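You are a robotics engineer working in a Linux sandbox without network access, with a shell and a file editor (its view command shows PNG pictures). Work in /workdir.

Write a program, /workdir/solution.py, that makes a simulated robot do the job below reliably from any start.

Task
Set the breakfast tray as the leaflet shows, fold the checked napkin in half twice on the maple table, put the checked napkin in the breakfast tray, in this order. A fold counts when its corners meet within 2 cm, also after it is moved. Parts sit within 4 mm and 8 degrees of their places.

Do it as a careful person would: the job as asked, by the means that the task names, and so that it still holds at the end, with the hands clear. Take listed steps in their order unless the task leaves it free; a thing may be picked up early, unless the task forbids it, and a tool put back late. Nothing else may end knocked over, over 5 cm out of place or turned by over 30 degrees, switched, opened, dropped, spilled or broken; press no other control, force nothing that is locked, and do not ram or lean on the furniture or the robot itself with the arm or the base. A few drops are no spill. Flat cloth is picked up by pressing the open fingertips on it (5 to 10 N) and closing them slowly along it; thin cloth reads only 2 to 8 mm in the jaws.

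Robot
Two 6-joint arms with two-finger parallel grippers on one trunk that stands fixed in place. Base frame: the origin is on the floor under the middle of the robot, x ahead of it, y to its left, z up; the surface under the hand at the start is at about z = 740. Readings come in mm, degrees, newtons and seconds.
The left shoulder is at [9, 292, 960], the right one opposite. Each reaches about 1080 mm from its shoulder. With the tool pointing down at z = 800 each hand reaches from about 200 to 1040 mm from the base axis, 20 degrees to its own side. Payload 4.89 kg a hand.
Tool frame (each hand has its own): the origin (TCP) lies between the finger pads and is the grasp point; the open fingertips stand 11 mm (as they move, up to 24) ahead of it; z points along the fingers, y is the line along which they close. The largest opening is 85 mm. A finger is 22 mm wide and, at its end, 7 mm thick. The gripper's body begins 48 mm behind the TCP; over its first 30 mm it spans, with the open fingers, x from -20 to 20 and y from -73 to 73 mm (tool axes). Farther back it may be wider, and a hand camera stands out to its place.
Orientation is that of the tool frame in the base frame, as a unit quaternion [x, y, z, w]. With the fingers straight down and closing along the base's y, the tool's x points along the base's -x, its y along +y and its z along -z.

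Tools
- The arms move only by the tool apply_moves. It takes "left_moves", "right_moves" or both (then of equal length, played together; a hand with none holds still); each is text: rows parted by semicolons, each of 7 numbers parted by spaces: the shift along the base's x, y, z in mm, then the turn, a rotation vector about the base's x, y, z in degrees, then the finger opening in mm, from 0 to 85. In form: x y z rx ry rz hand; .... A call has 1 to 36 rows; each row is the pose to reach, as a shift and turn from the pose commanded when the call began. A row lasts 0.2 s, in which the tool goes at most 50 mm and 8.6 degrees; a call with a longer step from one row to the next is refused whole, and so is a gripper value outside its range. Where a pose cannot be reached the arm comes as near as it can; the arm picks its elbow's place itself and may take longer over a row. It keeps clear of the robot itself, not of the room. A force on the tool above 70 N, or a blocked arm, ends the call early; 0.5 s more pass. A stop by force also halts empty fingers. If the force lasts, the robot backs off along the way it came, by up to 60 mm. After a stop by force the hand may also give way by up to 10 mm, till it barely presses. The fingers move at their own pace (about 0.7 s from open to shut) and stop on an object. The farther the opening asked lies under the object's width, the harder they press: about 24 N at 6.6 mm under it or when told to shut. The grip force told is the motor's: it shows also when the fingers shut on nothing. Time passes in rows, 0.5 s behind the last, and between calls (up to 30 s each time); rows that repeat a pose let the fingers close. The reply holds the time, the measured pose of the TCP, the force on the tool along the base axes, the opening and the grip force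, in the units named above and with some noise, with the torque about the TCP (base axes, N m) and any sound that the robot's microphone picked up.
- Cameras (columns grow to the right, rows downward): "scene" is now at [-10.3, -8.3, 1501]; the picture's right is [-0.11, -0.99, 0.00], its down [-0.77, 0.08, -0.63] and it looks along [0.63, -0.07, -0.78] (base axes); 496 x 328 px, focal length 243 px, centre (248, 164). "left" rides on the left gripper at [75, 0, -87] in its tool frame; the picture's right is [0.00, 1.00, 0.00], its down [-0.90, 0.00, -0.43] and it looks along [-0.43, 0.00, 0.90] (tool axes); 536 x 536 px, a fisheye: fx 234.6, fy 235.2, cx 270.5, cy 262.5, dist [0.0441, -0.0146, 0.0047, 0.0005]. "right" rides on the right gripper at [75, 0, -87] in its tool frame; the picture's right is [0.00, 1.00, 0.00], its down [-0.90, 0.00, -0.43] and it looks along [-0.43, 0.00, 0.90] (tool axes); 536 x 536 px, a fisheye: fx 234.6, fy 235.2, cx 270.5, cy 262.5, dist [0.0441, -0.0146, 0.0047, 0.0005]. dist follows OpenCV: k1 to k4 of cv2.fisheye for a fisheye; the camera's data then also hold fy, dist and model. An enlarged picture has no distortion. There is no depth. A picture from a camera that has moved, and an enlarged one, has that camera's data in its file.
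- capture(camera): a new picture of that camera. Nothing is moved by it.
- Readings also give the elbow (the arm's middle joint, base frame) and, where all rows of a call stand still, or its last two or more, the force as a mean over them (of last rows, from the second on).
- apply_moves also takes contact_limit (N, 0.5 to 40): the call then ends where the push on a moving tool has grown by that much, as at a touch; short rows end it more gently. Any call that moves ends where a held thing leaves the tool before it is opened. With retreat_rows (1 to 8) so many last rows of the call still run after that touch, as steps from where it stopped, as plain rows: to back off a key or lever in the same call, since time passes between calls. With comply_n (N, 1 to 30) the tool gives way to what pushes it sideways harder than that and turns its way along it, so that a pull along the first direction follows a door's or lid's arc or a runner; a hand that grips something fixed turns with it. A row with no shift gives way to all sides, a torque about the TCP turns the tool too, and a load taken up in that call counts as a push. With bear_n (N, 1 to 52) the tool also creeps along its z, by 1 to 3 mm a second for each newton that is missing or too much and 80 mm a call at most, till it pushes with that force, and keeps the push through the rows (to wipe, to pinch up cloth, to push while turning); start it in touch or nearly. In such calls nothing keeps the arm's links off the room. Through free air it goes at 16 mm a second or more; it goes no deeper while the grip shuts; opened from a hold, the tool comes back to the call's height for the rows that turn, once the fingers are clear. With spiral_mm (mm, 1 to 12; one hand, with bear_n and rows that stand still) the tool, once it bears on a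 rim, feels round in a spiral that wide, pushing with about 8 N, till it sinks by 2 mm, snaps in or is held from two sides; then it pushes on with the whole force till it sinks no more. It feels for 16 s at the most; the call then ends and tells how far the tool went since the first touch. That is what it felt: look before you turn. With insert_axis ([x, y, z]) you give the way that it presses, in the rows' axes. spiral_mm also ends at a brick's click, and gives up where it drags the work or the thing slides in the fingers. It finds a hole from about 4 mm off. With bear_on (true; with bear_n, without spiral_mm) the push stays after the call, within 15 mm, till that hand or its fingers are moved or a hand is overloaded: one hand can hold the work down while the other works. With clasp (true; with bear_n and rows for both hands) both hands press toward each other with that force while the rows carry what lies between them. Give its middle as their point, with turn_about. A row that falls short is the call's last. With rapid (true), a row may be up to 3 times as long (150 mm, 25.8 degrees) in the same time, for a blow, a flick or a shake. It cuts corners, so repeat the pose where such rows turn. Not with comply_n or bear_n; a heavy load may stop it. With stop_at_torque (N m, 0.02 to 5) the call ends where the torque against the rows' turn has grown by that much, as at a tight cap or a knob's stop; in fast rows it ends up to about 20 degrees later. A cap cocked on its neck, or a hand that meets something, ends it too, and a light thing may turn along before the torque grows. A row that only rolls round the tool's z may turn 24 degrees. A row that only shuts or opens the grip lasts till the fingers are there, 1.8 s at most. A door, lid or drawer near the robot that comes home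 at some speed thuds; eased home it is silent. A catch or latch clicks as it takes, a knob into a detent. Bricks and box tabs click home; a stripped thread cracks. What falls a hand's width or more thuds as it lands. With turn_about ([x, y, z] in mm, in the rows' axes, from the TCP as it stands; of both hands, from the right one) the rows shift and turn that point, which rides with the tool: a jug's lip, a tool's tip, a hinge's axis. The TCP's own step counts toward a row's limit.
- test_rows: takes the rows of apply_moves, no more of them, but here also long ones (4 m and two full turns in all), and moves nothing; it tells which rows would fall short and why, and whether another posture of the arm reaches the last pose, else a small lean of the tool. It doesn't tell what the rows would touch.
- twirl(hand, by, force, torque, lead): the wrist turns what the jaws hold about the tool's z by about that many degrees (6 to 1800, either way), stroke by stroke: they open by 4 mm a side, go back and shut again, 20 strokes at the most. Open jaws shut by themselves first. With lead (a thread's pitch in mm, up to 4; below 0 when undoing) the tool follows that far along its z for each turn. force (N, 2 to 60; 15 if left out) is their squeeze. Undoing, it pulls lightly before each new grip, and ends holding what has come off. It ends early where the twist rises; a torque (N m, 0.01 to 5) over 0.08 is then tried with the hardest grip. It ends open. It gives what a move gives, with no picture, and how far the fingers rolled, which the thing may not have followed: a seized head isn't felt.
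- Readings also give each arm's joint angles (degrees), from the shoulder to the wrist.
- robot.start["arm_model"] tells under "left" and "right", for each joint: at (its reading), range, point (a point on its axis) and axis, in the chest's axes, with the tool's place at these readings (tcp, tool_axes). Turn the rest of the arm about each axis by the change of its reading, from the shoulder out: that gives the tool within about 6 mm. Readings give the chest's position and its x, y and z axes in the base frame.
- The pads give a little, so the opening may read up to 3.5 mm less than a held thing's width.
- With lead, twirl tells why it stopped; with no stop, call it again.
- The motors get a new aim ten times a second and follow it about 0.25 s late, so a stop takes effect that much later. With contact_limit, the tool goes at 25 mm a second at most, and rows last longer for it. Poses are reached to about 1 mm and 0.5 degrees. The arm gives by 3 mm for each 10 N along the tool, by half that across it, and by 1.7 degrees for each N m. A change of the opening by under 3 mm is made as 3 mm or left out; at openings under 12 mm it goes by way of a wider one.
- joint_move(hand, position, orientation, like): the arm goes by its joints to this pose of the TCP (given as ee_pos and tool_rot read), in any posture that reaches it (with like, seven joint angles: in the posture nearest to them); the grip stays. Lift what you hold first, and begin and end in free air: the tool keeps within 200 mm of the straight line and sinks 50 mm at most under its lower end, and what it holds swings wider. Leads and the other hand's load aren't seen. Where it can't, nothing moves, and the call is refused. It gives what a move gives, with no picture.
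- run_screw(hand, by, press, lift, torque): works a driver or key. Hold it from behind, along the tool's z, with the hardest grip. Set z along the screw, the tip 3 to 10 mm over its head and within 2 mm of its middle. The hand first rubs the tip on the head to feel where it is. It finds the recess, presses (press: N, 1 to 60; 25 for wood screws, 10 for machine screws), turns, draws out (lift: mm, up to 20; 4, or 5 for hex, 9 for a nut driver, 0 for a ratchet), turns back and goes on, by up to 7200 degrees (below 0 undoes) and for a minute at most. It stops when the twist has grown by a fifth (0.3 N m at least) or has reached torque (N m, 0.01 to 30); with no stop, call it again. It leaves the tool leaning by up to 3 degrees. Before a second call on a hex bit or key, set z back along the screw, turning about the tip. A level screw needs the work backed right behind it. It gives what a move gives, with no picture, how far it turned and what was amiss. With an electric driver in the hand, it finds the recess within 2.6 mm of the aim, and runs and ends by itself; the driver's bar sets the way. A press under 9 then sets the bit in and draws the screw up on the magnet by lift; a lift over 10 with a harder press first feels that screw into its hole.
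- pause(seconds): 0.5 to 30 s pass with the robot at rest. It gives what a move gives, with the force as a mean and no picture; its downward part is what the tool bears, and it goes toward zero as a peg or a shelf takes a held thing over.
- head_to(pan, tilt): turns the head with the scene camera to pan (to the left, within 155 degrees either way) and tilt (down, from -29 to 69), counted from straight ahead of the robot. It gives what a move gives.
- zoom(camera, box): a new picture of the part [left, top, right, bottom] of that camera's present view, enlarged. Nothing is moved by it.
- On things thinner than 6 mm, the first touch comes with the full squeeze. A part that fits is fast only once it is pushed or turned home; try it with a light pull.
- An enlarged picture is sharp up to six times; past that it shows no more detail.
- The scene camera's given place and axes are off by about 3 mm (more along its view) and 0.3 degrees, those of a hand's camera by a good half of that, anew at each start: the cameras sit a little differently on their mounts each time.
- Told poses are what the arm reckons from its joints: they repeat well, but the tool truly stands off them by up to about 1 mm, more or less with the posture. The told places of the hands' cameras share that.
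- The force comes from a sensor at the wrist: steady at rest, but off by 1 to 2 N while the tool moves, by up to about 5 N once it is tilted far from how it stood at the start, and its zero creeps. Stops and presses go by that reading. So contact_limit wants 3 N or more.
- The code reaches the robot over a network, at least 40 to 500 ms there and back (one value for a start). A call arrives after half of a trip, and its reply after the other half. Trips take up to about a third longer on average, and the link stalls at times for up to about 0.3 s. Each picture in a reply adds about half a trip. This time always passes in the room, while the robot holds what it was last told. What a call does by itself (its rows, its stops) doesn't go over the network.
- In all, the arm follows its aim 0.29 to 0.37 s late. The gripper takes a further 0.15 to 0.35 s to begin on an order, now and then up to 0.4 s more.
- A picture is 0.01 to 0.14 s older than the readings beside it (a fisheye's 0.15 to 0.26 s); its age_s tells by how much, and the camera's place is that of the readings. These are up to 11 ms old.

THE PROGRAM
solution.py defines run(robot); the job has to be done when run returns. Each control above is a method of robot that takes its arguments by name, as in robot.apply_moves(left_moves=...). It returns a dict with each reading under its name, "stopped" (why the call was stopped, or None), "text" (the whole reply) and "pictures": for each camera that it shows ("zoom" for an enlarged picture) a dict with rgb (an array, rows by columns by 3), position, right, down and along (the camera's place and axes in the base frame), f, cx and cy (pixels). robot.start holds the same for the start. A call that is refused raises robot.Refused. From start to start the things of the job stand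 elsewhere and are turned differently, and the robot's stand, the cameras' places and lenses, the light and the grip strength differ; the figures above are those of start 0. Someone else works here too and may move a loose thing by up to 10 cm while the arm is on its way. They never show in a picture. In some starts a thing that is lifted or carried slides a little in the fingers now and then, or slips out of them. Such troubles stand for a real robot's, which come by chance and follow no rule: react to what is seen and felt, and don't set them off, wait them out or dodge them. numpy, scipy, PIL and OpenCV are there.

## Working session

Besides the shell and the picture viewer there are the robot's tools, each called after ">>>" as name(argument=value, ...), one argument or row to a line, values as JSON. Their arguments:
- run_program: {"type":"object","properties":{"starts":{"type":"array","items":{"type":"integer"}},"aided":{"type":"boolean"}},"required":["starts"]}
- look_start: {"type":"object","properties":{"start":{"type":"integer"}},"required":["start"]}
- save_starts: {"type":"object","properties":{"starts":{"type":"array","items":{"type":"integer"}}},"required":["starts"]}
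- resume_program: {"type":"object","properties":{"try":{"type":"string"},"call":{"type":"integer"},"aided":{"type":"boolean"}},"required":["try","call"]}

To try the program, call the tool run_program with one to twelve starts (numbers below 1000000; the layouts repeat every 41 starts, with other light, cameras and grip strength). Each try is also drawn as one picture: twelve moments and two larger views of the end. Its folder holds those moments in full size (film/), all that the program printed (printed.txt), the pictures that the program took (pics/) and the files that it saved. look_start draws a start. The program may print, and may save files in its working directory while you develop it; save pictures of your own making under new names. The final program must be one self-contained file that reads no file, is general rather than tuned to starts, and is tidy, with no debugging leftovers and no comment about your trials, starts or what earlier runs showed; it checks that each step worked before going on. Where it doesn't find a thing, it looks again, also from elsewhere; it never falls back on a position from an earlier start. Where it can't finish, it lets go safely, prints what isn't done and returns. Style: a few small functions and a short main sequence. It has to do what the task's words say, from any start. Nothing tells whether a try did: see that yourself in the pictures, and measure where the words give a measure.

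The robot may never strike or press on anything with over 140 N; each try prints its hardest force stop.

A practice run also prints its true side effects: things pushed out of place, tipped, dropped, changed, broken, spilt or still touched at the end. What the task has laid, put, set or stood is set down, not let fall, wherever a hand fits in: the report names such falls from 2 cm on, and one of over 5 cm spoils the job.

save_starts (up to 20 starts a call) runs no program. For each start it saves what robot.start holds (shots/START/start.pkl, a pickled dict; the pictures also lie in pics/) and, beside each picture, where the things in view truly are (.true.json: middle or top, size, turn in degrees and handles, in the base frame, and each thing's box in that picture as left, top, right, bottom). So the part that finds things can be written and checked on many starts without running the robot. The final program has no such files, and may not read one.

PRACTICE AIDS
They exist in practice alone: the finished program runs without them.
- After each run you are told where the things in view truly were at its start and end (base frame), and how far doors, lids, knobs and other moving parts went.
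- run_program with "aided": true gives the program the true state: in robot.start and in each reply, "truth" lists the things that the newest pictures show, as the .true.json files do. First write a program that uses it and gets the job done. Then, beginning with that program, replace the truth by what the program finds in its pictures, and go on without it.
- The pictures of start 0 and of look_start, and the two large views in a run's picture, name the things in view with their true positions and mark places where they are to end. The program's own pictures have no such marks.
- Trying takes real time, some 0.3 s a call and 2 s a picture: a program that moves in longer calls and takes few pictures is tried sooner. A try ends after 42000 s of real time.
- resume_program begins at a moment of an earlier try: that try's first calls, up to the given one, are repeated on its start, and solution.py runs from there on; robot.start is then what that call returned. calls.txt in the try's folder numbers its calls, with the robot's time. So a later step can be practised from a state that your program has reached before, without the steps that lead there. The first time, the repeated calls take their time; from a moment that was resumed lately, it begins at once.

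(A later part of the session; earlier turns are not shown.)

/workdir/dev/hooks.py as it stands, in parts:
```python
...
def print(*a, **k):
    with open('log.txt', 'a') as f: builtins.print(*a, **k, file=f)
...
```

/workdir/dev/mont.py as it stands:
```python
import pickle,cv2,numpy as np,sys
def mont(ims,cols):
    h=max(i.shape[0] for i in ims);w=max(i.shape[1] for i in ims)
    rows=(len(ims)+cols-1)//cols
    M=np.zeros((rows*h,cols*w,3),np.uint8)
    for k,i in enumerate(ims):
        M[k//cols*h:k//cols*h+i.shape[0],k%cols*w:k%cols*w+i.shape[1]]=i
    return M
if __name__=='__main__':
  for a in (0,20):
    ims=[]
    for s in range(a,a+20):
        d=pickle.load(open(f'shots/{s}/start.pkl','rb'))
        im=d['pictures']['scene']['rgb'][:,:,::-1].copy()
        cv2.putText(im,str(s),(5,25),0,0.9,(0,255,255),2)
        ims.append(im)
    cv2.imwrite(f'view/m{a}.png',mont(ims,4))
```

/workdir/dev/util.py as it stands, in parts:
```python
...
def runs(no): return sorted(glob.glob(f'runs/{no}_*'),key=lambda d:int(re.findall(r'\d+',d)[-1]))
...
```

>>> run_program(
  starts=[2,7,19,21,24,28,0,1,3,9,12,33],
  aided=true,
)

```text
start 2: the program ran to its end; ended at 409 s after 240 calls; force stops 0; side effects: none; picture: runs/017_start2/film.png
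truly, at the start (base frame, mm): breakfast tray middle [817.0, -522.0, 751.0], turned 79.0 degrees; egg cup middle [722.0, 178.0, 766.0], turned -89.0 degrees; boiled egg middle [832.0, 181.0, 772.0], turned -89.0 degrees; egg cup middle [723.0, 98.0, 766.0], turned -89.0 degrees; boiled egg middle [833.0, 101.0, 772.0], turned -89.0 degrees; small salt shaker middle [638.0, 96.0, 772.0], turned -89.0 degrees; small pepper shaker middle [637.0, 176.0, 772.0], turned -89.0 degrees; checked napkin middle [761.0, -177.0, 762.0], its own corners [[813.0, -115.0, 762.0], [802.0, -260.0, 741.0], [806.0, -260.0, 741.0], [689.0, -119.0, 741.0]], 21% lying open; maple table top [722.0, -40.0, 740.0], turned -90.0 degrees; breakfast tray top [855.0, -530.0, 745.0], turned 79.0 degrees; grey side tray middle [742.0, 178.0, 749.0], turned -89.0 degrees
truly, at the end (base frame, mm): breakfast tray middle [817.0, -522.0, 751.0], turned 79.0 degrees; egg cup middle [722.0, 178.0, 766.0], turned -89.0 degrees; boiled egg middle [832.0, 181.0, 772.0], turned -89.0 degrees; egg cup middle [723.0, 98.0, 766.0], turned -89.0 degrees; boiled egg middle [833.0, 101.0, 772.0], turned -89.0 degrees; small salt shaker middle [638.0, 96.0, 772.0], turned -89.0 degrees; small pepper shaker middle [637.0, 176.0, 772.0], turned -89.0 degrees; checked napkin middle [478.0, 9.0, 745.0], its own corners [[452.0, -41.0, 744.0], [489.0, -67.0, 742.0], [367.0, -61.0, 741.0], [390.0, -70.0, 741.0]], 32% lying open; maple table top [722.0, -40.0, 740.0], turned -90.0 degrees; breakfast tray top [855.0, -530.0, 745.0], turned 79.0 degrees; grey side tray middle [742.0, 178.0, 749.0], turned -89.0 degrees

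start 7: the program ran to its end; ended at 417 s after 260 calls; force stops 0; side effects: none; picture: runs/017_start7/film.png
truly, at the start (base frame, mm): breakfast tray middle [754.0, -591.0, 751.0], turned 154.0 degrees; egg cup middle [776.0, 46.0, 766.0], turned -89.0 degrees; boiled egg middle [886.0, 49.0, 772.0], turned -89.0 degrees; egg cup middle [777.0, -34.0, 766.0], turned -89.0 degrees; boiled egg middle [887.0, -31.0, 772.0], turned -89.0 degrees; small salt shaker middle [692.0, -36.0, 772.0], turned -89.0 degrees; small pepper shaker middle [691.0, 44.0, 772.0], turned -89.0 degrees; checked napkin middle [824.0, -295.0, 760.0], its own corners [[894.0, -246.0, 743.0], [868.0, -348.0, 741.0], [878.0, -366.0, 741.0], [705.0, -284.0, 741.0]], 25% lying open; maple table top [772.0, -190.0, 740.0], turned -90.0 degrees; breakfast tray top [771.0, -555.0, 745.0], turned 154.0 degrees; grey side tray middle [796.0, 46.0, 749.0], turned -89.0 degrees; teal t-shirt middle [755.0, 350.0, 777.0], its own corners (two of the hem, then the upper outer ends) [[673.0, 340.0, 746.0], [743.0, 354.0, 745.0], [802.0, 252.0, 745.0], [697.0, 424.0, 745.0]], the middle of its top edge [844.0, 324.0, 746.0], 20% lying open; small white wash tub middle [757.0, 335.0, 782.0], turned -90.0 degrees
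truly, at the end (base frame, mm): breakfast tray middle [754.0, -591.0, 751.0], turned 154.0 degrees; egg cup middle [776.0, 46.0, 766.0], turned -89.0 degrees; boiled egg middle [886.0, 49.0, 772.0], turned -89.0 degrees; egg cup middle [777.0, -34.0, 766.0], turned -89.0 degrees; boiled egg middle [887.0, -31.0, 772.0], turned -89.0 degrees; small salt shaker middle [692.0, -36.0, 772.0], turned -89.0 degrees; small pepper shaker middle [691.0, 44.0, 772.0], turned -89.0 degrees; checked napkin middle [531.0, -61.0, 745.0], its own corners [[538.0, -145.0, 748.0], [537.0, 28.0, 742.0], [449.0, 2.0, 743.0], [430.0, -148.0, 746.0]], 48% lying open; maple table top [772.0, -190.0, 740.0], turned -90.0 degrees; breakfast tray top [771.0, -555.0, 745.0], turned 154.0 degrees; grey side tray middle [796.0, 46.0, 749.0], turned -89.0 degrees; small white wash tub middle [757.0, 335.0, 782.0], turned -90.0 degrees; teal t-shirt middle [755.0, 350.0, 777.0], its own corners (two of the hem, then the upper outer ends) [[673.0, 340.0, 746.0], [743.0, 354.0, 745.0], [802.0, 252.0, 745.0], [697.0, 424.0, 745.0]], the middle of its top edge [844.0, 324.0, 746.0], 20% lying open

start 19: the program ran to its end; ended at 408 s after 243 calls; force stops 0; side effects: none; picture: runs/017_start19/film.png
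truly, at the start (base frame, mm): breakfast tray middle [694.0, -445.0, 751.0], turned -141.0 degrees; egg cup middle [719.0, 133.0, 766.0], turned -82.0 degrees; boiled egg middle [828.0, 149.0, 772.0], turned -82.0 degrees; egg cup middle [730.0, 54.0, 766.0], turned -82.0 degrees; boiled egg middle [839.0, 70.0, 772.0], turned -82.0 degrees; small salt shaker middle [646.0, 42.0, 772.0], turned -82.0 degrees; small pepper shaker middle [635.0, 122.0, 772.0], turned -82.0 degrees; checked napkin middle [778.0, -220.0, 763.0], its own corners [[839.0, -184.0, 753.0], [812.0, -291.0, 741.0], [823.0, -309.0, 741.0], [677.0, -196.0, 741.0]], 23% lying open; maple table top [722.0, -90.0, 740.0], turned -90.0 degrees; breakfast tray top [670.0, -415.0, 745.0], turned -141.0 degrees; grey side tray middle [739.0, 136.0, 749.0], turned -82.0 degrees; small white wash tub middle [707.0, 435.0, 782.0], turned -90.0 degrees; teal t-shirt middle [705.0, 450.0, 777.0], its own corners (two of the hem, then the upper outer ends) [[623.0, 440.0, 746.0], [693.0, 454.0, 745.0], [752.0, 352.0, 745.0], [647.0, 524.0, 745.0]], the middle of its top edge [794.0, 424.0, 746.0], 20% lying open
truly, at the end (base frame, mm): breakfast tray middle [694.0, -445.0, 751.0], turned -141.0 degrees; egg cup middle [719.0, 133.0, 766.0], turned -82.0 degrees; boiled egg middle [828.0, 149.0, 772.0], turned -82.0 degrees; egg cup middle [730.0, 54.0, 766.0], turned -82.0 degrees; boiled egg middle [839.0, 70.0, 772.0], turned -82.0 degrees; small salt shaker middle [646.0, 42.0, 772.0], turned -82.0 degrees; small pepper shaker middle [635.0, 122.0, 772.0], turned -82.0 degrees; checked napkin middle [421.0, 20.0, 749.0], its own corners [[433.0, -167.0, 745.0], [370.0, 23.0, 741.0], [457.0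, 202.0, 741.0], [376.0, -25.0, 741.0]], 31% lying open; maple table top [722.0, -90.0, 740.0], turned -90.0 degrees; breakfast tray top [670.0, -415.0, 745.0], turned -141.0 degrees; grey side tray middle [739.0, 136.0, 749.0], turned -82.0 degrees; small white wash tub middle [707.0, 435.0, 782.0], turned -90.0 degrees; teal t-shirt middle [705.0, 450.0, 777.0], its own corners (two of the hem, then the upper outer ends) [[623.0, 440.0, 746.0], [693.0, 454.0, 745.0], [752.0, 352.0, 745.0], [647.0, 524.0, 745.0]], the middle of its top edge [794.0, 424.0, 746.0], 20% lying open

start 21: the program ran to its end; ended at 412 s after 255 calls; force stops 0; side effects: none; picture: runs/017_start21/film.png
truly, at the start (base frame, mm): breakfast tray middle [691.0, -414.0, 751.0], turned -95.0 degrees; egg cup middle [737.0, 130.0, 766.0], turned -90.0 degrees; boiled egg middle [847.0, 131.0, 772.0], turned -90.0 degrees; egg cup middle [737.0, 50.0, 766.0], turned -90.0 degrees; boiled egg middle [847.0, 51.0, 772.0], turned -90.0 degrees; small salt shaker middle [652.0, 50.0, 772.0], turned -90.0 degrees; small pepper shaker middle [652.0, 130.0, 772.0], turned -90.0 degrees; checked napkin middle [774.0, -222.0, 764.0], its own corners [[820.0, -161.0, 746.0], [806.0, -273.0, 741.0], [820.0, -285.0, 741.0], [684.0, -177.0, 741.0]], 20% lying open; maple table top [722.0, -90.0, 740.0], turned -90.0 degrees; breakfast tray top [652.0, -411.0, 745.0], turned -95.0 degrees; grey side tray middle [757.0, 130.0, 749.0], turned -90.0 degrees
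truly, at the end (base frame, mm): breakfast tray middle [691.0, -414.0, 751.0], turned -95.0 degrees; egg cup middle [737.0, 130.0, 766.0], turned -90.0 degrees; boiled egg middle [847.0, 131.0, 772.0], turned -90.0 degrees; egg cup middle [737.0, 50.0, 766.0], turned -90.0 degrees; boiled egg middle [847.0, 51.0, 772.0], turned -90.0 degrees; small salt shaker middle [652.0, 50.0, 772.0], turned -90.0 degrees; small pepper shaker middle [652.0, 130.0, 772.0], turned -90.0 degrees; checked napkin middle [461.0, -49.0, 744.0], its own corners [[374.0, -148.0, 749.0], [357.0, 88.0, 741.0], [489.0, 99.0, 741.0], [484.0, -191.0, 745.0]], 61% lying open; maple table top [722.0, -90.0, 740.0], turned -90.0 degrees; breakfast tray top [652.0, -411.0, 745.0], turned -95.0 degrees; grey side tray middle [757.0, 130.0, 749.0], turned -90.0 degrees; small white wash tub middle [707.0, 435.0, 782.0], turned -90.0 degrees; teal t-shirt middle [705.0, 450.0, 777.0], its own corners (two of the hem, then the upper outer ends) [[623.0, 440.0, 746.0], [693.0, 454.0, 745.0], [752.0, 352.0, 745.0], [647.0, 524.0, 745.0]], the middle of its top edge [794.0, 424.0, 746.0], 20% lying open

start 24: the program ran to its end; ended at 415 s after 232 calls; force stops 0; side effects: none; picture: runs/017_start24/film.png
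truly, at the start (base frame, mm): breakfast tray middle [690.0, -399.0, 751.0], turned -98.0 degrees; egg cup middle [710.0, 167.0, 766.0], turned -91.0 degrees; boiled egg middle [820.0, 166.0, 772.0], turned -91.0 degrees; egg cup middle [709.0, 87.0, 766.0], turned -91.0 degrees; boiled egg middle [819.0, 86.0, 772.0], turned -91.0 degrees; small salt shaker middle [624.0, 88.0, 772.0], turned -91.0 degrees; small pepper shaker middle [625.0, 168.0, 772.0], turned -91.0 degrees; checked napkin middle [781.0, -229.0, 765.0], its own corners [[830.0, -170.0, 742.0], [820.0, -281.0, 741.0], [819.0, -275.0, 761.0], [674.0, -195.0, 741.0]], 21% lying open; maple table top [722.0, -90.0, 740.0], turned -90.0 degrees; breakfast tray top [652.0, -394.0, 745.0], turned -98.0 degrees; grey side tray middle [730.0, 166.0, 749.0], turned -91.0 degrees
truly, at the end (base frame, mm): breakfast tray middle [690.0, -399.0, 751.0], turned -98.0 degrees; egg cup middle [710.0, 167.0, 766.0], turned -91.0 degrees; boiled egg middle [820.0, 166.0, 772.0], turned -91.0 degrees; egg cup middle [709.0, 87.0, 766.0], turned -91.0 degrees; boiled egg middle [819.0, 86.0, 772.0], turned -91.0 degrees; small salt shaker middle [624.0, 88.0, 772.0], turned -91.0 degrees; small pepper shaker middle [625.0, 168.0, 772.0], turned -91.0 degrees; checked napkin middle [452.0, 104.0, 745.0], its own corners [[426.0, -2.0, 742.0], [438.0, -1.0, 745.0], [494.0, 18.0, 742.0], [445.0, 20.0, 742.0]], 30% lying open; maple table top [722.0, -90.0, 740.0], turned -90.0 degrees; breakfast tray top [652.0, -394.0, 745.0], turned -98.0 degrees; grey side tray middle [730.0, 166.0, 749.0], turned -91.0 degrees; small white wash tub middle [707.0, 435.0, 782.0], turned -90.0 degrees; teal t-shirt middle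 [706.0, 449.0, 777.0], its own corners (two of the hem, then the upper outer ends) [[623.0, 440.0, 746.0], [693.0, 454.0, 745.0], [752.0, 352.0, 745.0], [647.0, 524.0, 745.0]], the middle of its top edge [794.0, 424.0, 746.0], 20% lying open

start 28: the program ran to its end; ended at 422 s after 210 calls; force stops 0; side effects: none; picture: runs/017_start28/film.png
truly, at the start (base frame, mm): breakfast tray middle [773.0, -475.0, 751.0], turned 33.0 degrees; egg cup middle [764.0, 138.0, 766.0], turned -88.0 degrees; boiled egg middle [874.0, 143.0, 772.0], turned -88.0 degrees; egg cup middle [767.0, 58.0, 766.0], turned -88.0 degrees; boiled egg middle [877.0, 63.0, 772.0], turned -88.0 degrees; small salt shaker middle [682.0, 55.0, 772.0], turned -88.0 degrees; small pepper shaker middle [679.0, 135.0, 772.0], turned -88.0 degrees; checked napkin middle [755.0, -155.0, 760.0], its own corners [[816.0, -104.0, 747.0], [766.0, -208.0, 740.0], [792.0, -231.0, 741.0], [685.0, -140.0, 741.0]], 22% lying open; maple table top [772.0, -90.0, 740.0], turned -90.0 degrees; breakfast tray top [794.0, -508.0, 745.0], turned 33.0 degrees; grey side tray middle [784.0, 139.0, 749.0], turned -88.0 degrees
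truly, at the end (base frame, mm): breakfast tray middle [773.0, -475.0, 751.0], turned 33.0 degrees; egg cup middle [764.0, 138.0, 766.0], turned -88.0 degrees; boiled egg middle [874.0, 143.0, 772.0], turned -88.0 degrees; egg cup middle [767.0, 58.0, 766.0], turned -88.0 degrees; boiled egg middle [877.0, 63.0, 772.0], turned -88.0 degrees; small salt shaker middle [682.0, 55.0, 772.0], turned -88.0 degrees; small pepper shaker middle [679.0, 135.0, 772.0], turned -88.0 degrees; checked napkin middle [507.0, 37.0, 748.0], its own corners [[497.0, -55.0, 748.0], [585.0, -91.0, 741.0], [395.0, 102.0, 746.0], [410.0, 110.0, 743.0]], 34% lying open; maple table top [772.0, -90.0, 740.0], turned -90.0 degrees; breakfast tray top [794.0, -508.0, 745.0], turned 33.0 degrees; grey side tray middle [784.0, 139.0, 749.0], turned -88.0 degrees; small white wash tub middle [757.0, 435.0, 782.0], turned -90.0 degrees; teal t-shirt middle [755.0, 450.0, 777.0], its own corners (two of the hem, then the upper outer ends) [[673.0, 440.0, 746.0], [743.0, 454.0, 745.0], [802.0, 352.0, 745.0], [697.0, 524.0, 745.0]], the middle of its top edge [844.0, 424.0, 746.0], 20% lying open

start 0: the program ran to its end; ended at 408 s after 257 calls; force stops 0; side effects: none; picture: runs/017_start0/film.png
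truly, at the start (base frame, mm): breakfast tray middle [704.0, -436.0, 751.0], turned -14.0 degrees; egg cup middle [717.0, 141.0, 766.0], turned -87.0 degrees; boiled egg middle [826.0, 148.0, 772.0], turned -87.0 degrees; egg cup middle [720.0, 61.0, 766.0], turned -87.0 degrees; boiled egg middle [830.0, 68.0, 772.0], turned -87.0 degrees; small salt shaker middle [635.0, 58.0, 772.0], turned -87.0 degrees; small pepper shaker middle [632.0, 137.0, 772.0], turned -87.0 degrees; checked napkin middle [800.0, -199.0, 763.0], its own corners [[850.0, -143.0, 749.0], [838.0, -255.0, 741.0], [856.0, -261.0, 741.0], [728.0, -199.0, 741.0]], 20% lying open; maple table top [722.0, -90.0, 740.0], turned -90.0 degrees; breakfast tray top [694.0, -474.0, 745.0], turned -14.0 degrees; grey side tray middle [737.0, 142.0, 749.0], turned -87.0 degrees
truly, at the end (base frame, mm): breakfast tray middle [704.0, -436.0, 751.0], turned -14.0 degrees; egg cup middle [717.0, 141.0, 766.0], turned -87.0 degrees; boiled egg middle [826.0, 148.0, 772.0], turned -87.0 degrees; egg cup middle [720.0, 61.0, 766.0], turned -87.0 degrees; boiled egg middle [830.0, 68.0, 772.0], turned -87.0 degrees; small salt shaker middle [635.0, 58.0, 772.0], turned -87.0 degrees; small pepper shaker middle [632.0, 137.0, 772.0], turned -87.0 degrees; checked napkin middle [462.0, -135.0, 746.0], its own corners [[462.0, 13.0, 741.0], [481.0, -7.0, 742.0], [347.0, -244.0, 742.0], [337.0, -223.0, 741.0]], 46% lying open; maple table top [722.0, -90.0, 740.0], turned -90.0 degrees; breakfast tray top [694.0, -474.0, 745.0], turned -14.0 degrees; teal t-shirt middle [705.0, 450.0, 777.0], its own corners (two of the hem, then the upper outer ends) [[623.0, 440.0, 746.0], [693.0, 454.0, 745.0], [752.0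, 352.0, 745.0], [647.0, 524.0, 745.0]], the middle of its top edge [794.0, 424.0, 746.0], 20% lying open; small white wash tub middle [707.0, 435.0, 782.0], turned -90.0 degrees

start 1: the program ran to its end; ended at 406 s after 256 calls; force stops 0; side effects: none; picture: runs/017_start1/film.png
truly, at the start (base frame, mm): breakfast tray middle [684.0, -299.0, 751.0], turned -56.0 degrees; egg cup middle [718.0, 228.0, 766.0], turned -88.0 degrees; boiled egg middle [828.0, 234.0, 772.0], turned -88.0 degrees; egg cup middle [722.0, 148.0, 766.0], turned -88.0 degrees; boiled egg middle [832.0, 154.0, 772.0], turned -88.0 degrees; small salt shaker middle [637.0, 144.0, 772.0], turned -88.0 degrees; small pepper shaker middle [633.0, 224.0, 772.0], turned -88.0 degrees; checked napkin middle [735.0, -46.0, 763.0], its own corners [[808.0, 9.0, 760.0], [773.0, -103.0, 742.0], [769.0, -98.0, 754.0], [650.0, 22.0, 741.0]], 22% lying open; maple table top [722.0, 10.0, 740.0], turned -90.0 degrees; breakfast tray top [652.0, -321.0, 745.0], turned -56.0 degrees; grey side tray middle [738.0, 228.0, 749.0], turned -88.0 degrees; teal t-shirt middle [706.0, 549.0, 777.0], its own corners (two of the hem, then the upper outer ends) [[623.0, 540.0, 746.0], [693.0, 554.0, 745.0], [752.0, 452.0, 745.0], [647.0, 624.0, 745.0]], the middle of its top edge [794.0, 524.0, 746.0], 20% lying open; small white wash tub middle [707.0, 535.0, 782.0], turned -90.0 degrees
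truly, at the end (base frame, mm): breakfast tray middle [684.0, -299.0, 751.0], turned -56.0 degrees; egg cup middle [718.0, 228.0, 766.0], turned -88.0 degrees; boiled egg middle [828.0, 234.0, 772.0], turned -88.0 degrees; egg cup middle [722.0, 148.0, 766.0], turned -88.0 degrees; boiled egg middle [832.0, 154.0, 772.0], turned -88.0 degrees; small salt shaker middle [637.0, 144.0, 772.0], turned -88.0 degrees; small pepper shaker middle [633.0, 224.0, 772.0], turned -88.0 degrees; checked napkin middle [432.0, 59.0, 744.0], its own corners [[369.0, -87.0, 742.0], [395.0, -59.0, 748.0], [373.0, 209.0, 746.0], [383.0, 186.0, 742.0]], 46% lying open; maple table top [722.0, 10.0, 740.0], turned -90.0 degrees; breakfast tray top [652.0, -321.0, 745.0], turned -56.0 degrees; teal t-shirt middle [706.0, 549.0, 777.0], its own corners (two of the hem, then the upper outer ends) [[623.0, 540.0, 746.0], [693.0, 554.0, 745.0], [752.0, 452.0, 745.0], [647.0, 624.0, 745.0]], the middle of its top edge [794.0, 524.0, 746.0], 20% lying open; small white wash tub middle [707.0, 535.0, 782.0], turned -90.0 degrees

start 3: the program ran to its end; ended at 425 s after 225 calls; force stops 0; side effects: none; picture: runs/017_start3/film.png
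truly, at the start (base frame, mm): breakfast tray middle [852.0, -486.0, 751.0], turned -94.0 degrees; egg cup middle [714.0, 206.0, 766.0], turned -87.0 degrees; boiled egg middle [824.0, 214.0, 772.0], turned -87.0 degrees; egg cup middle [719.0, 126.0, 766.0], turned -87.0 degrees; boiled egg middle [829.0, 134.0, 772.0], turned -87.0 degrees; small salt shaker middle [634.0, 121.0, 772.0], turned -87.0 degrees; small pepper shaker middle [629.0, 201.0, 772.0], turned -87.0 degrees; checked napkin middle [672.0, -176.0, 761.0], its own corners [[764.0, -171.0, 743.0], [698.0, -241.0, 741.0], [706.0, -264.0, 748.0], [556.0, -110.0, 741.0]], 25% lying open; maple table top [722.0, -40.0, 740.0], turned -90.0 degrees; breakfast tray top [813.0, -483.0, 745.0], turned -94.0 degrees; grey side tray middle [734.0, 207.0, 749.0], turned -87.0 degrees
truly, at the end (base frame, mm): breakfast tray middle [852.0, -486.0, 751.0], turned -94.0 degrees; egg cup middle [714.0, 206.0, 766.0], turned -87.0 degrees; boiled egg middle [824.0, 214.0, 772.0], turned -87.0 degrees; egg cup middle [719.0, 126.0, 766.0], turned -87.0 degrees; boiled egg middle [829.0, 134.0, 772.0], turned -87.0 degrees; small salt shaker middle [634.0, 121.0, 772.0], turned -87.0 degrees; small pepper shaker middle [629.0, 201.0, 772.0], turned -87.0 degrees; checked napkin middle [483.0, 27.0, 745.0], its own corners [[394.0, 180.0, 741.0], [489.0, 147.0, 750.0], [491.0, -123.0, 741.0], [365.0, -106.0, 744.0]], 60% lying open; maple table top [722.0, -40.0, 740.0], turned -90.0 degrees; breakfast tray top [813.0, -483.0, 745.0], turned -94.0 degrees; grey side tray middle [734.0, 207.0, 749.0], turned -87.0 degrees; small white wash tub middle [707.0, 485.0, 782.0], turned -90.0 degrees; teal t-shirt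 middle [706.0, 499.0, 777.0], its own corners (two of the hem, then the upper outer ends) [[623.0, 490.0, 746.0], [693.0, 504.0, 745.0], [752.0, 402.0, 745.0], [647.0, 574.0, 745.0]], the middle of its top edge [794.0, 474.0, 746.0], 20% lying open

start 9: the program ran to its end; ended at 430 s after 221 calls; force stops 0; side effects: none; picture: runs/017_start9/film.png
truly, at the start (base frame, mm): breakfast tray middle [733.0, -459.0, 751.0], turned -94.0 degrees; egg cup middle [718.0, 161.0, 766.0], turned -90.0 degrees; boiled egg middle [828.0, 163.0, 772.0], turned -90.0 degrees; egg cup middle [719.0, 81.0, 766.0], turned -90.0 degrees; boiled egg middle [829.0, 83.0, 772.0], turned -90.0 degrees; small salt shaker middle [634.0, 81.0, 772.0], turned -90.0 degrees; small pepper shaker middle [633.0, 161.0, 772.0], turned -90.0 degrees; checked napkin middle [753.0, -158.0, 761.0], its own corners [[817.0, -106.0, 741.0], [792.0, -219.0, 741.0], [754.0, -272.0, 751.0], [666.0, -86.0, 741.0]], 29% lying open; maple table top [722.0, -90.0, 740.0], turned -90.0 degrees; breakfast tray top [694.0, -456.0, 745.0], turned -94.0 degrees; grey side tray middle [738.0, 161.0, 749.0], turned -90.0 degrees; small white wash tub middle [707.0, 435.0, 782.0], turned -90.0 degrees; teal t-shirt middle [705.0, 450.0, 777.0], its own corners (two of the hem, then the upper outer ends) [[623.0, 440.0, 746.0], [693.0, 454.0, 745.0], [752.0, 352.0, 745.0], [647.0, 524.0, 745.0]], the middle of its top edge [794.0, 424.0, 746.0], 20% lying open
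truly, at the end (base frame, mm): breakfast tray middle [733.0, -459.0, 751.0], turned -94.0 degrees; egg cup middle [718.0, 161.0, 766.0], turned -90.0 degrees; boiled egg middle [828.0, 163.0, 772.0], turned -90.0 degrees; egg cup middle [719.0, 81.0, 766.0], turned -90.0 degrees; boiled egg middle [829.0, 83.0, 772.0], turned -90.0 degrees; small salt shaker middle [634.0, 81.0, 772.0], turned -90.0 degrees; small pepper shaker middle [633.0, 161.0, 772.0], turned -90.0 degrees; checked napkin middle [502.0, -33.0, 750.0], its own corners [[478.0, -202.0, 741.0], [437.0, -73.0, 741.0], [484.0, -31.0, 744.0], [492.0, 3.0, 744.0]], 27% lying open; maple table top [722.0, -90.0, 740.0], turned -90.0 degrees; breakfast tray top [694.0, -456.0, 745.0], turned -94.0 degrees; grey side tray middle [738.0, 161.0, 749.0], turned -90.0 degrees; small white wash tub middle [707.0, 435.0, 782.0], turned -90.0 degrees; teal t-shirt middle [705.0, 450.0, 777.0], its own corners (two of the hem, then the upper outer ends) [[623.0, 440.0, 746.0], [693.0, 454.0, 745.0], [752.0, 352.0, 745.0], [647.0, 524.0, 745.0]], the middle of its top edge [794.0, 424.0, 746.0], 20% lying open

start 12: the program ran to its end; ended at 412 s after 250 calls; force stops 0; side effects: none; picture: runs/017_start12/film.png
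truly, at the start (base frame, mm): breakfast tray middle [727.0, -546.0, 751.0], turned -22.0 degrees; egg cup middle [709.0, 98.0, 766.0], turned -91.0 degrees; boiled egg middle [819.0, 97.0, 772.0], turned -91.0 degrees; egg cup middle [708.0, 18.0, 766.0], turned -91.0 degrees; boiled egg middle [818.0, 17.0, 772.0], turned -91.0 degrees; small salt shaker middle [623.0, 19.0, 772.0], turned -91.0 degrees; small pepper shaker middle [624.0, 99.0, 772.0], turned -91.0 degrees; checked napkin middle [739.0, -268.0, 764.0], its own corners [[790.0, -209.0, 753.0], [768.0, -333.0, 741.0], [781.0, -354.0, 752.0], [650.0, -244.0, 741.0]], 22% lying open; maple table top [722.0, -140.0, 740.0], turned -90.0 degrees; breakfast tray top [712.0, -583.0, 745.0], turned -22.0 degrees; grey side tray middle [729.0, 97.0, 749.0], turned -91.0 degrees
truly, at the end (base frame, mm): breakfast tray middle [727.0, -546.0, 751.0], turned -22.0 degrees; egg cup middle [709.0, 98.0, 766.0], turned -91.0 degrees; boiled egg middle [819.0, 97.0, 772.0], turned -91.0 degrees; egg cup middle [708.0, 18.0, 766.0], turned -91.0 degrees; boiled egg middle [818.0, 17.0, 772.0], turned -91.0 degrees; small salt shaker middle [623.0, 19.0, 772.0], turned -91.0 degrees; small pepper shaker middle [624.0, 99.0, 772.0], turned -91.0 degrees; checked napkin middle [459.0, -171.0, 750.0], its own corners [[384.0, -265.0, 741.0], [513.0, -143.0, 758.0], [446.0, -15.0, 749.0], [384.0, -170.0, 765.0]], 33% lying open; maple table top [722.0, -140.0, 740.0], turned -90.0 degrees; breakfast tray top [712.0, -583.0, 745.0], turned -22.0 degrees; teal t-shirt middle [705.0, 400.0, 777.0], its own corners (two of the hem, then the upper outer ends) [[623.0, 390.0, 746.0], [693.0, 404.0, 745.0], [752.0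, 302.0, 745.0], [647.0, 474.0, 745.0]], the middle of its top edge [794.0, 374.0, 746.0], 20% lying open; small white wash tub middle [707.0, 385.0, 782.0], turned -90.0 degrees

start 33: the program ran to its end; ended at 405 s after 231 calls; force stops 0; side effects: none; picture: runs/017_start33/film.png
truly, at the start (base frame, mm): breakfast tray middle [713.0, -462.0, 751.0], turned -97.0 degrees; egg cup middle [731.0, 90.0, 766.0], turned -90.0 degrees; boiled egg middle [841.0, 92.0, 772.0], turned -90.0 degrees; egg cup middle [731.0, 10.0, 766.0], turned -90.0 degrees; boiled egg middle [841.0, 12.0, 772.0], turned -90.0 degrees; small salt shaker middle [646.0, 10.0, 772.0], turned -90.0 degrees; small pepper shaker middle [646.0, 90.0, 772.0], turned -90.0 degrees; checked napkin middle [715.0, -218.0, 761.0], its own corners [[786.0, -160.0, 742.0], [749.0, -286.0, 741.0], [763.0, -274.0, 741.0], [600.0, -178.0, 741.0]], 24% lying open; maple table top [722.0, -140.0, 740.0], turned -90.0 degrees; breakfast tray top [674.0, -457.0, 745.0], turned -97.0 degrees; grey side tray middle [751.0, 90.0, 749.0], turned -90.0 degrees
truly, at the end (base frame, mm): breakfast tray middle [713.0, -462.0, 751.0], turned -97.0 degrees; egg cup middle [731.0, 90.0, 766.0], turned -90.0 degrees; boiled egg middle [841.0, 92.0, 772.0], turned -90.0 degrees; egg cup middle [731.0, 10.0, 766.0], turned -90.0 degrees; boiled egg middle [841.0, 12.0, 772.0], turned -90.0 degrees; small salt shaker middle [646.0, 10.0, 772.0], turned -90.0 degrees; small pepper shaker middle [646.0, 90.0, 772.0], turned -90.0 degrees; checked napkin middle [432.0, -144.0, 750.0], its own corners [[492.0, -42.0, 748.0], [349.0, -25.0, 741.0], [391.0, -136.0, 741.0], [436.0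, -292.0, 741.0]], 38% lying open; maple table top [722.0, -140.0, 740.0], turned -90.0 degrees; breakfast tray top [674.0, -457.0, 745.0], turned -97.0 degrees; teal t-shirt middle [705.0, 400.0, 777.0], its own corners (two of the hem, then the upper outer ends) [[623.0, 390.0, 746.0], [693.0, 404.0, 745.0], [752.0, 302.0, 745.0], [647.0, 474.0, 745.0]], the middle of its top edge [794.0, 374.0, 746.0], 20% lying open; small white wash tub middle [707.0, 385.0, 782.0], turned -90.0 degrees
```

```bash
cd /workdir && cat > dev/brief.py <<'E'
import sys,re; sys.path.insert(0,'dev')
from util import runs
for d in runs(sys.argv[1]):
    s=d.split('start')[1]
    if sys.argv[2:] and s not in sys.argv[2:]: continue
    t=open(d+'/log.txt').read(); print('==',s, 'real', re.findall(r'real (\d+)',t)[-1:])
    for l in t.strip().split('\n'):
        l=re.sub(r' call \d+| real \d+| top \d+| true \[\[.*?\]\]|np.float64','',l); l=re.sub(r'\[short:.*? \]','[short]',l); l=re.sub(r'\[STOP call (\d+): stopped in row \d+ (\(\w)[^)]*\)?: (.{12})[^\]]*\]',r'[STOP \1 \3]',l)
        if l.startswith('look'): l=re.sub(r'open (\S+) \[[^\]]*\]',r'\1',l)[5:]
        elif l.startswith('half'): l='  half'+re.sub(r'^half.*?\]','',l)
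        else: l=re.sub(r' open \S+','',l); l=re.sub(r' \[\[.*?\]\]','',l)
        print(l.replace(', ',',').replace('.0,',',').replace('.0]',']')[:190])
E
python dev/brief.py 017
```

```text
== 0 real ['3717']
v0 t 6 0.2 pinch [6] trail right
v1 t 31 0.4 pinch [6.8,3.2] hold 153>153/153 c1 turn 116/-64 w [2.8,2]
v2 t 58 0.44 pinch [3.6,2] hold 210>218/249 c1 turn 2/2 w [2,2]
v3 t 85 0.58 pinch [2,2] hold 259>263/263 c2 turn -3/-3 w [2,2]
  half seen [[35,136],[38,-155]] FOLD 21.0
check v6 t 114 [290,9,290,5,288,292] box [297,146] stray 5 [short] pinch [4.4,5.2] hold 116>116/116 c2 turn -90/90 w [4,2.4]
v7 t 142 0.34 SHAKE pinch [4.4] trail right
v8 t 166 0.35 pinch [4.8,4.4] hold 109>109/109 c1 turn 66/66 w [2,2]
v9 t 193 0.4 pinch [2,8.4] hold 176>263/263 c2 turn -15/-15 w [2,8.4]
  half seen [[33,131],[48,-155]] FOLD 21.0
check v12 t 227 [16,292,13,286,284,294] box [295,143] stray 6 pinch [6,1.6] pinch [5.6] hold 113>113/113 c2 turn -87/-87 w [0,2] trail right
v13 t 271 0.52 SHAKE pinch [3.6] trail right
v14 t 296 0.43 pinch [2,2] hold 126>126/126 c1 turn -53/-53 w [2,2]
v15 t 322 0.49 pinch [2,3.6] hold 166>263/263 c2 turn -3/-3 w [2,2]
  half seen [[33,146],[25,-129]]
v18 t 353 0.64 pinch [2,2] hold 260>263/263 c2 turn 1/1 w [2,2]
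  half seen [[41,123],[54,-168]] FOLD 21.0
check v21 t 383 [19,296,10,285,294,287] box [308,132] stray 11
v22 t 385 0.47 SHAKE pinch [3.2] trail right
END Enough()
== 1 real ['4160']
v0 t 6 0.22 pinch [2.3] trail right
v1 t 32 0.47 pinch [2.3,2.1] hold 149>153/249 c1 turn -29/-29 w [2.1,2.1]
v2 t 61 0.42 pinch [1.6,1.6] hold 143>157/263 c2 turn 78/78 w [1.2,1.6]
v3 t 91 0.42 pinch [2.1,1.6] hold 159>159/263 c2 turn 1/1 w [2.1,1.6]
v4 t 119 0.49 [short] [short] pinch [2.1,1.6] hold 138>138/138 c1 turn 2/2 w [2.1,1.6]
v5 t 146 0.45 [short] [short] [short] pinch [3.7,1.6] hold 151>151/151 c1 turn -97/83 w [2.1,1.6]
v6 t 174 0.32 pinch [6.9,1.6] hold 122>125/249 c1 turn -60/-60 w [3.9,1.6]
v7 t 204 0.41 SHAKE pinch [4.8] trail right
v8 t 230 0.29 pinch [6,5.5] hold 167>240/249 c0 turn -1/-1 w [1.6,2.3]
v9 t 260 0.37 pinch [2.1,4.8] hold 222>249/249 c0 turn 5/5 w [2.1,2.8]
v10 t 289 0.31 pinch [2.8] trail right
v11 t 318 0.29 pinch [2.1,2.1] hold 94>94/94 c0 turn -0/-0 w [1.6,2.1] [STOP: stopped in row 2 (left hand): the arm was blocked (hand on the other a]
v12 t 345 0.53 pinch [2.1,2.1] hold 223>249/249 c1 turn 19/19 w [2.1,2.1]
v13 t 374 0.56 pinch [2.1,3.9] hold 256>263/263 c2 turn 4/4 w [2.1,2.1]
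  half seen [[46,146],[44,-146]] FOLD 21.0
check v16 t 405 [39,269,25,273,296,245] box [292,133] stray 3
END Enough()
== 2 real ['3897']
v0 t 6 0.21 pinch [6.4] trail right
v1 t 33 0.23 pinch [6.4,6] hold 161>195/249 c1 turn 17/17 w [2.8,2]
v2 t 63 0.22 pinch [2.4] trail right
v3 t 90 0.4 pinch [2,2.4] hold 174>210/249 c1 turn -9/-9 w [2,2.4]
v4 t 120 0.41 pinch [6.8,2] [STOP: stopped in row 4 (left hand): the held thing left the tool; the comman] hold 144>249/249 c1 turn -8/-8 w [0,2] trail right
v5 t 153 0.34 pinch [6.4,5.2] hold 131>249/249 c1 turn 110/-70 w [2.8,2]
v6 t 187 0.27 pinch [6.8] trail right
v7 t 213 0.32 SHAKE pinch [2] trail right
v8 t 239 0.48 pinch [2,2] hold 159>249/249 c1 turn -145/35 w [2,2]
v9 t 271 0.55 pinch [2,2] hold 253>263/263 c2 turn -6/-6 w [2,2]
  half seen [[32,140],[33,-142]] FOLD 21.0
check v12 t 303 [8,287,7,288,294,281] box [296,145] stray 5 pinch [2.4,2] pinch [3.2] hold 115>115/115 c2 turn -90/-90 w [2.4,2.8]
  half seen [[21,34],[35,-97]]
v15 t 344 0.34 SHAKE pinch [0] pinch [7.2] [STOP: stopped in row 4 (right hand): the held thing left the tool; the comma] trail right
v16 t 383 0.33 [short] [short] pinch [2,2.8] hold 104>102/249 c0 turn 10/10 w [2,2.8]
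END Enough()
== 3 real ['3688']
v0 t 7 0.25 pinch [3] trail right
v1 t 36 0.44 pinch [5.2,1.9] hold 177>177/177 c1 turn 44/44 w [1.9,1.9]
v2 t 68 0.61 pinch [1.9,1.9] hold 257>263/263 c2 turn -4/-4 w [1.9,1.9]
  half seen [[40,149],[37,-137]] FOLD 21.0
check v5 t 104 [2,283,5,287,284,286] box [297,142] stray 6 [short] pinch [3.7,3.7] hold 112>112/112 c2 turn -91/89 w [3.7,3.7]
v6 t 137 0.35 SHAKE pinch [4.1] trail right
v7 t 166 0.34 pinch [1.5,4.4] [STOP: stopped in row 4 (left hand): the held thing left the tool; the comman] hold 108>249/249 c1 turn -66/-66 w [0,2.2] trail right
v8 t 206 0.45 pinch [3.3,4.8] hold 227>235/249 c1 turn -21/-21 w [1.9,4.8]
v9 t 239 0.42 pinch [4.1,8.9] hold 246>249/249 c1 turn -8/-8 w [1.9,3.3]
v10 t 270 0.35 pinch [4.8,8.9] hold 254>249/249 c0 turn -5/-5 w [4.8,8.5]
v11 t 301 0.3 pinch [4.1,11.5] hold 99>99/99 c0 turn 9/9 w [3.7,11.5]
v12 t 332 0.28 pinch [4.8,2.2] hold 213>230/249 c1 turn -6/-6 w [2.2,2.2]
v13 t 364 0.31 SHAKE pinch [4.8] trail right
v14 t 394 0.52 pinch [4.4,1.9] hold 221>232/263 c2 turn -31/-31 w [1.9,1.9]
END Enough()
== 7 real ['4117']
v0 t 6 0.25 pinch [2.3] trail right
v1 t 33 0.46 pinch [6.8,2.1] [STOP: stopped in row 4 (left hand): the held thing left the tool; the comman] hold 202>263/263 c2 turn -29/-29 w [0,2.1] trail right
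v2 t 66 0.51 pinch [1.6,2.1] hold 239>249/249 c1 turn 139/-41 w [1.6,2.1]
v3 t 92 0.46 pinch [6,2.1] hold 237>263/263 c2 turn -16/-16 w [3.1,2.1]
  half seen None
v6 t 119 0.37 pinch [6.5,1.6] hold 160>169/249 c1 turn -12/-12 w [2.9,1.3]
v7 t 149 0.34 pinch [0,6] pinch [0] pinch [8.3] [STOP: stopped in row 4 (left hand): the held thing left the tool; the comman] hold 160>160/160 c1 turn 34/34 w [0,2.3] trail right
v8 t 204 0.32 pinch [2.1,6.5] hold 237>249/249 c1 turn 8/8 w [2.1,2.1]
v9 t 231 0.31 SHAKE pinch [6] trail right
v10 t 256 0.44 pinch [2.1,4.7] hold 174>173/263 c2 turn 110/-70 w [2.1,2.3]
v11 t 287 0.49 pinch [2.3,2.3] hold 180>183/249 c1 turn -3/-3 w [2.3,2.3]
v12 t 314 0.45 pinch [2.1,2.1] hold 141>141/141 c0 turn -2/-2 w [2.1,2.1]
v13 t 340 0.49 pinch [2.9,2.3] hold 194>197/263 c2 turn -4/-4 w [2.9,2.3]
v14 t 367 0.47 pinch [2.1,2.3] hold 180>180/180 c1 turn -0/-0 w [2.1,2.3]
v15 t 393 0.49 pinch [2.9,2.1] hold 197>195/263 c2 turn -6/-6 w [2.9,2.1]
END Enough()
== 9 real ['3780']
v0 t 7 0.29 pinch [1.7] trail right
v1 t 39 0.45 pinch [2,2] hold 195>229/263 c2 turn -53/-53 w [2,2]
v2 t 74 0.63 pinch [2,2.3] hold 234>237/249 c1 turn 3/3 w [2,2.3]
v3 t 108 0.59 pinch [2,2] hold 258>263/263 c2 turn 6/6 w [2,2]
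  half seen [[30,140],[26,-147]] FOLD 21.0
check v6 t 145 [3,289,3,292,291,290] box [293,145] stray 3 [short] pinch [3.5,3.2] hold 115>115/115 c2 turn -91/89 w [3.5,3.2]
v7 t 180 0.32 SHAKE pinch [2] trail right
v8 t 210 0.37 [short] [short] pinch [2.9,2.9] hold 136>249/249 c1 turn -59/-59 w [2,2]
v9 t 249 0.5 pinch [2,4.9] hold 132>179/249 c1 turn 22/22 w [2,2.3]
v10 t 285 0.57 pinch [2,2] hold 259>263/263 c2 turn 5/5 w [2,2]
  half seen [[43,134],[47,-154]] FOLD 21.0
check v13 t 321 [3,289,9,285,288,286] box [295,145] stray 5 pinch [4.3,3.2] hold 115>115/115 c2 turn -90/-90 w [4.1,1.7]
  half seen [[3,69],[22,-75]] FOLD 0
check v16 t 360 [35,41,19,31,23,28] box [150,158] stray 12
v17 t 365 0.27 SHAKE pinch [2.3] trail right
v18 t 396 0.34 pinch [2,1.7] hold 156>249/249 c1 turn 60/60 w [2,1.7]
END Enough()
== 12 real ['4096']
v0 t 7 0.22 pinch [1.6] trail right
v1 t 35 0.42 pinch [4.3,1.9] hold 193>212/263 c2 turn 18/18 w [1.9,1.9]
v2 t 63 0.62 pinch [1.9,1.9] hold 256>263/263 c2 turn 0/0 w [1.9,1.9]
  half seen [[42,133],[38,-147]]
v5 t 90 0.64 pinch [1.9,1.9] hold 255>263/263 c2 turn 2/2 w [1.9,1.9]
  half seen [[37,146],[33,-143]] FOLD 21.0
check v8 t 121 [288,9,292,11,290,290] box [296,145] stray 4 pinch [1.9,5.1] hold 115>115/115 c2 turn -90/-90 w [1.9,4.9]
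  half seen [[32,74],[31,-70]] FOLD 0
check v11 t 154 [16,4,21,3,20,17] box [147,148] stray 7
check v12 t 171 [34,4,33,6,37,30] box [159,132] stray 9 STOWED False off [-351.  356.]
v13 t 174 0.26 SHAKE pinch [4.3] trail right
v14 t 199 0.29 pinch [0.3,8.4] pinch [0] pinch [4.9] [STOP: stopped in row 4 (left hand): the held thing left the tool; the comman] hold 92>92/92 c1 turn -32/-32 w [0,2.4] trail right
v15 t 255 0.25 pinch [10,4.9] hold 114>114/114 c1 turn 60/60 w [9.7,2.4]
v16 t 283 0.25 pinch [5.7] trail right
v17 t 309 0.42 pinch [1.9,4.9] hold 240>249/249 c1 turn 174/-6 w [1.9,4.3]
v18 t 335 0.28 pinch [4.3] trail right
v19 t 361 0.43 pinch [6.5,1.9] hold 93>93/93 c1 turn 131/-49 w [1.6,1.9]
v20 t 388 0.49 SHAKE pinch [5.7] trail right
END Enough()
== 19 real ['4019']
v0 t 6 0.23 pinch [0] pinch [0] pinch [0]
v1 t 44 0.26 SHAKE pinch [0.5] pinch [4.3] trail right
v2 t 82 0.37 pinch [6,1.9] [STOP: stopped in row 4 (left hand): the held thing left the tool; the comman] hold 118>118/118 c1 turn -124/56 w [0,2.4] trail right
v3 t 114 0.41 pinch [4.1,4.3] hold 175>249/249 c1 turn -149/31 w [1.9,1.7]
v4 t 143 0.36 pinch [4.1] trail right
v5 t 169 0.35 pinch [3.6,6.5] hold 211>222/249 c0 turn 3/3 w [3.1,2.9]
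v6 t 196 0.35 pinch [7.7] trail right
v7 t 224 0.41 pinch [2.9] trail right
v8 t 249 0.37 SHAKE pinch [7.7] trail right
v9 t 275 0.37 pinch [3.1,7.7] hold 157>157/157 c0 turn 11/11 w [2.9,2.9]
v10 t 300 0.32 pinch [4.1] trail right
v11 t 325 0.37 pinch [6.5,3.1] [STOP: stopped in row 4 (left hand): the held thing left the tool; the comman] hold 144>144/144 c0 turn 15/15 w [0,3.1] trail right
v12 t 358 0.36 pinch [2.9] trail right
v13 t 384 0.35 pinch [3.1] trail right
END Enough()
== 21 real ['3947']
v0 t 6 0.2 pinch [2] trail right
v1 t 32 0.51 pinch [4.1,2] hold 188>188/188 c1 turn 46/46 w [2.4,2]
v2 t 59 0.63 pinch [2.4,2] hold 260>263/263 c2 turn -3/-3 w [2.4,2]
  half seen [[39,136],[39,-154]] FOLD 21.0
check v5 t 88 [2,290,6,287,291,286] box [292,140] stray 5 [short] pinch [4.4,3.7] hold 110>110/110 c2 turn -91/89 w [2.4,3.1]
v6 t 116 0.33 SHAKE pinch [1.7] trail right
v7 t 140 0.34 pinch [8.8,2] hold 206>249/249 c0 turn -141/39 w [2,2]
v8 t 169 0.31 pinch [2.4] trail right
v9 t 195 0.35 pinch [7.5,4.8] hold 204>220/249 c0 turn -172/8 w [2,4.4]
v10 t 223 0.3 pinch [4.1] trail right
v11 t 251 0.34 pinch [4.1,3.1] hold 202>202/202 c0 turn 8/8 w [4.1,3.1]
v12 t 277 0.28 pinch [4.4] trail right
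v13 t 302 0.31 SHAKE pinch [2.7] trail right
v14 t 329 0.45 pinch [3.7,2] hold 149>149/149 c0 turn -153/27 w [3.7,2]
v15 t 356 0.39 pinch [2.4,2] hold 124>198/249 c1 turn 5/5 w [2.4,2]
v16 t 386 0.52 pinch [2.4,2] hold 246>263/263 c2 turn 7/7 w [2.4,2]
  half seen None
END Enough()
== 24 real ['4011']
v0 t 7 0.21 pinch [2.5] trail right
v1 t 35 0.44 pinch [2.5,5.3] [STOP: stopped in row 4 (right hand): the held thing left the tool; the comma] hold 174>249/249 c1 turn -16/-16 w [2.5,0] trail left
v2 t 72 0.38 pinch [5.9,4.7] hold 215>249/249 c0 turn 16/16 w [2.5,1.9]
v3 t 103 0.39 pinch [2.8,3.1] hold 170>183/249 c1 turn 133/-47 w [1.9,2.8]
v4 t 136 0.38 pinch [2.5,4] hold 150>147/249 c1 turn 15/15 w [1.9,1.9]
v5 t 168 0.22 pinch [10.8,3.7] hold 156>154/249 c0 turn 3/3 w [10.5,3.1]
v6 t 199 0.25 pinch [2.5,7.1] hold 160>172/249 c1 turn -5/-5 w [2.5,5.9]
v7 t 230 0.28 SHAKE pinch [4.3] trail right
v8 t 259 0.31 pinch [1.9] trail right
v9 t 287 0.66 pinch [3.1,1.9] hold 197>197/197 c0 turn 125/-55 w [1.9,1.9]
v10 t 316 0.59 pinch [1.9,1.9] hold 258>263/263 c2 turn -1/-1 w [1.9,1.9]
  half seen [[27,144],[29,-145]] FOLD 21.0
check v13 t 350 [7,292,7,294,295,291] box [291,144] stray 5 pinch [3.1,4.7] hold 114>114/114 c2 turn -89/-89 w [2.8,4.3]
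  half seen [[18,59],[28,-82]] FOLD 0
check v16 t 386 [8,35,16,31,39,31] box [148,161] stray 8
v17 t 390 0.28 SHAKE pinch [6.8] trail right
END Enough()
== 28 real ['3853']
v0 t 8 0.22 pinch [6.5] trail right
v1 t 39 0.3 pinch [1.6,1.9] hold 146>240/249 c0 turn -7/-7 w [1.6,1.9]
v2 t 78 0.35 pinch [1.6,2.8] hold 234>249/249 c0 turn 7/7 w [1.6,2.8]
v3 t 113 0.36 pinch [7.8] trail right
v4 t 145 0.46 pinch [1.9,1.9] hold 246>249/249 c0 turn -180/0 w [1.9,1.9]
v5 t 178 0.34 pinch [1.9,1.6] hold 174>249/249 c0 turn 19/19 w [1.6,1.6]
v6 t 215 0.38 pinch [1.9,2.5] hold 174>216/249 c1 turn -2/-2 w [1.9,2.5]
v7 t 250 0.27 SHAKE pinch [3.7] trail right
v8 t 283 0.34 pinch [1.6] trail right
v9 t 315 0.4 pinch [1.9,1.9] hold 127>127/127 c0 turn -17/-17 w [1.9,1.9]
v10 t 348 0.61 pinch [1.9,1.6] hold 252>263/263 c2 turn 1/1 w [1.9,1.6]
  half seen [[35,128],[57,-156]] FOLD 21.0
check v13 t 387 [7,283,12,292,289,286] box [291,139] stray 7
v14 t 393 0.47 SHAKE pinch [1.9] trail right
END Enough()
== 33 real ['3462']
v0 t 7 0.24 pinch [6] [STOP: stopped in row 5 (right hand): the held thing left the tool; the comma] trail right
v1 t 35 0.24 SHAKE pinch [7.5] trail right
v2 t 63 0.4 pinch [2.5,2] hold 154>249/249 c1 turn 78/78 w [2,2]
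v3 t 99 0.33 pinch [2,2] hold 201>263/263 c2 turn 12/12 w [2,2]
  half seen [[75,97],[123,-171]]
v6 t 132 0.5 pinch [2,2] hold 258>263/263 c2 turn 8/8 w [2,2]
  half seen [[40,152],[35,-136]] FOLD 21.0
check v9 t 164 [28,293,8,289,294,289] box [298,135] stray 5
v10 t 168 0.47 SHAKE pinch [10.8] trail right
v11 t 199 0.38 pinch [2,2] hold 217>263/263 c2 turn -169/11 w [2,2]
v12 t 230 0.36 pinch [6,4.5] hold 183>263/263 c2 turn -22/-22 w [2.5,2]
  half seen None
v15 t 263 0.38 pinch [4,6.5] hold 233>239/249 c0 turn -1/-1 w [3.5,3.2]
v16 t 294 0.33 [STOP: stopped in row 2 (right hand): the held thing left the tool; the comma] pinch [42] trail right
v17 t 320 0.35 pinch [4.8] trail right
v18 t 348 0.4 pinch [4.8,2] hold 212>225/249 c1 turn 15/15 w [2,1.5]
v19 t 380 0.33 SHAKE pinch [2.5] trail right
END Enough()
```

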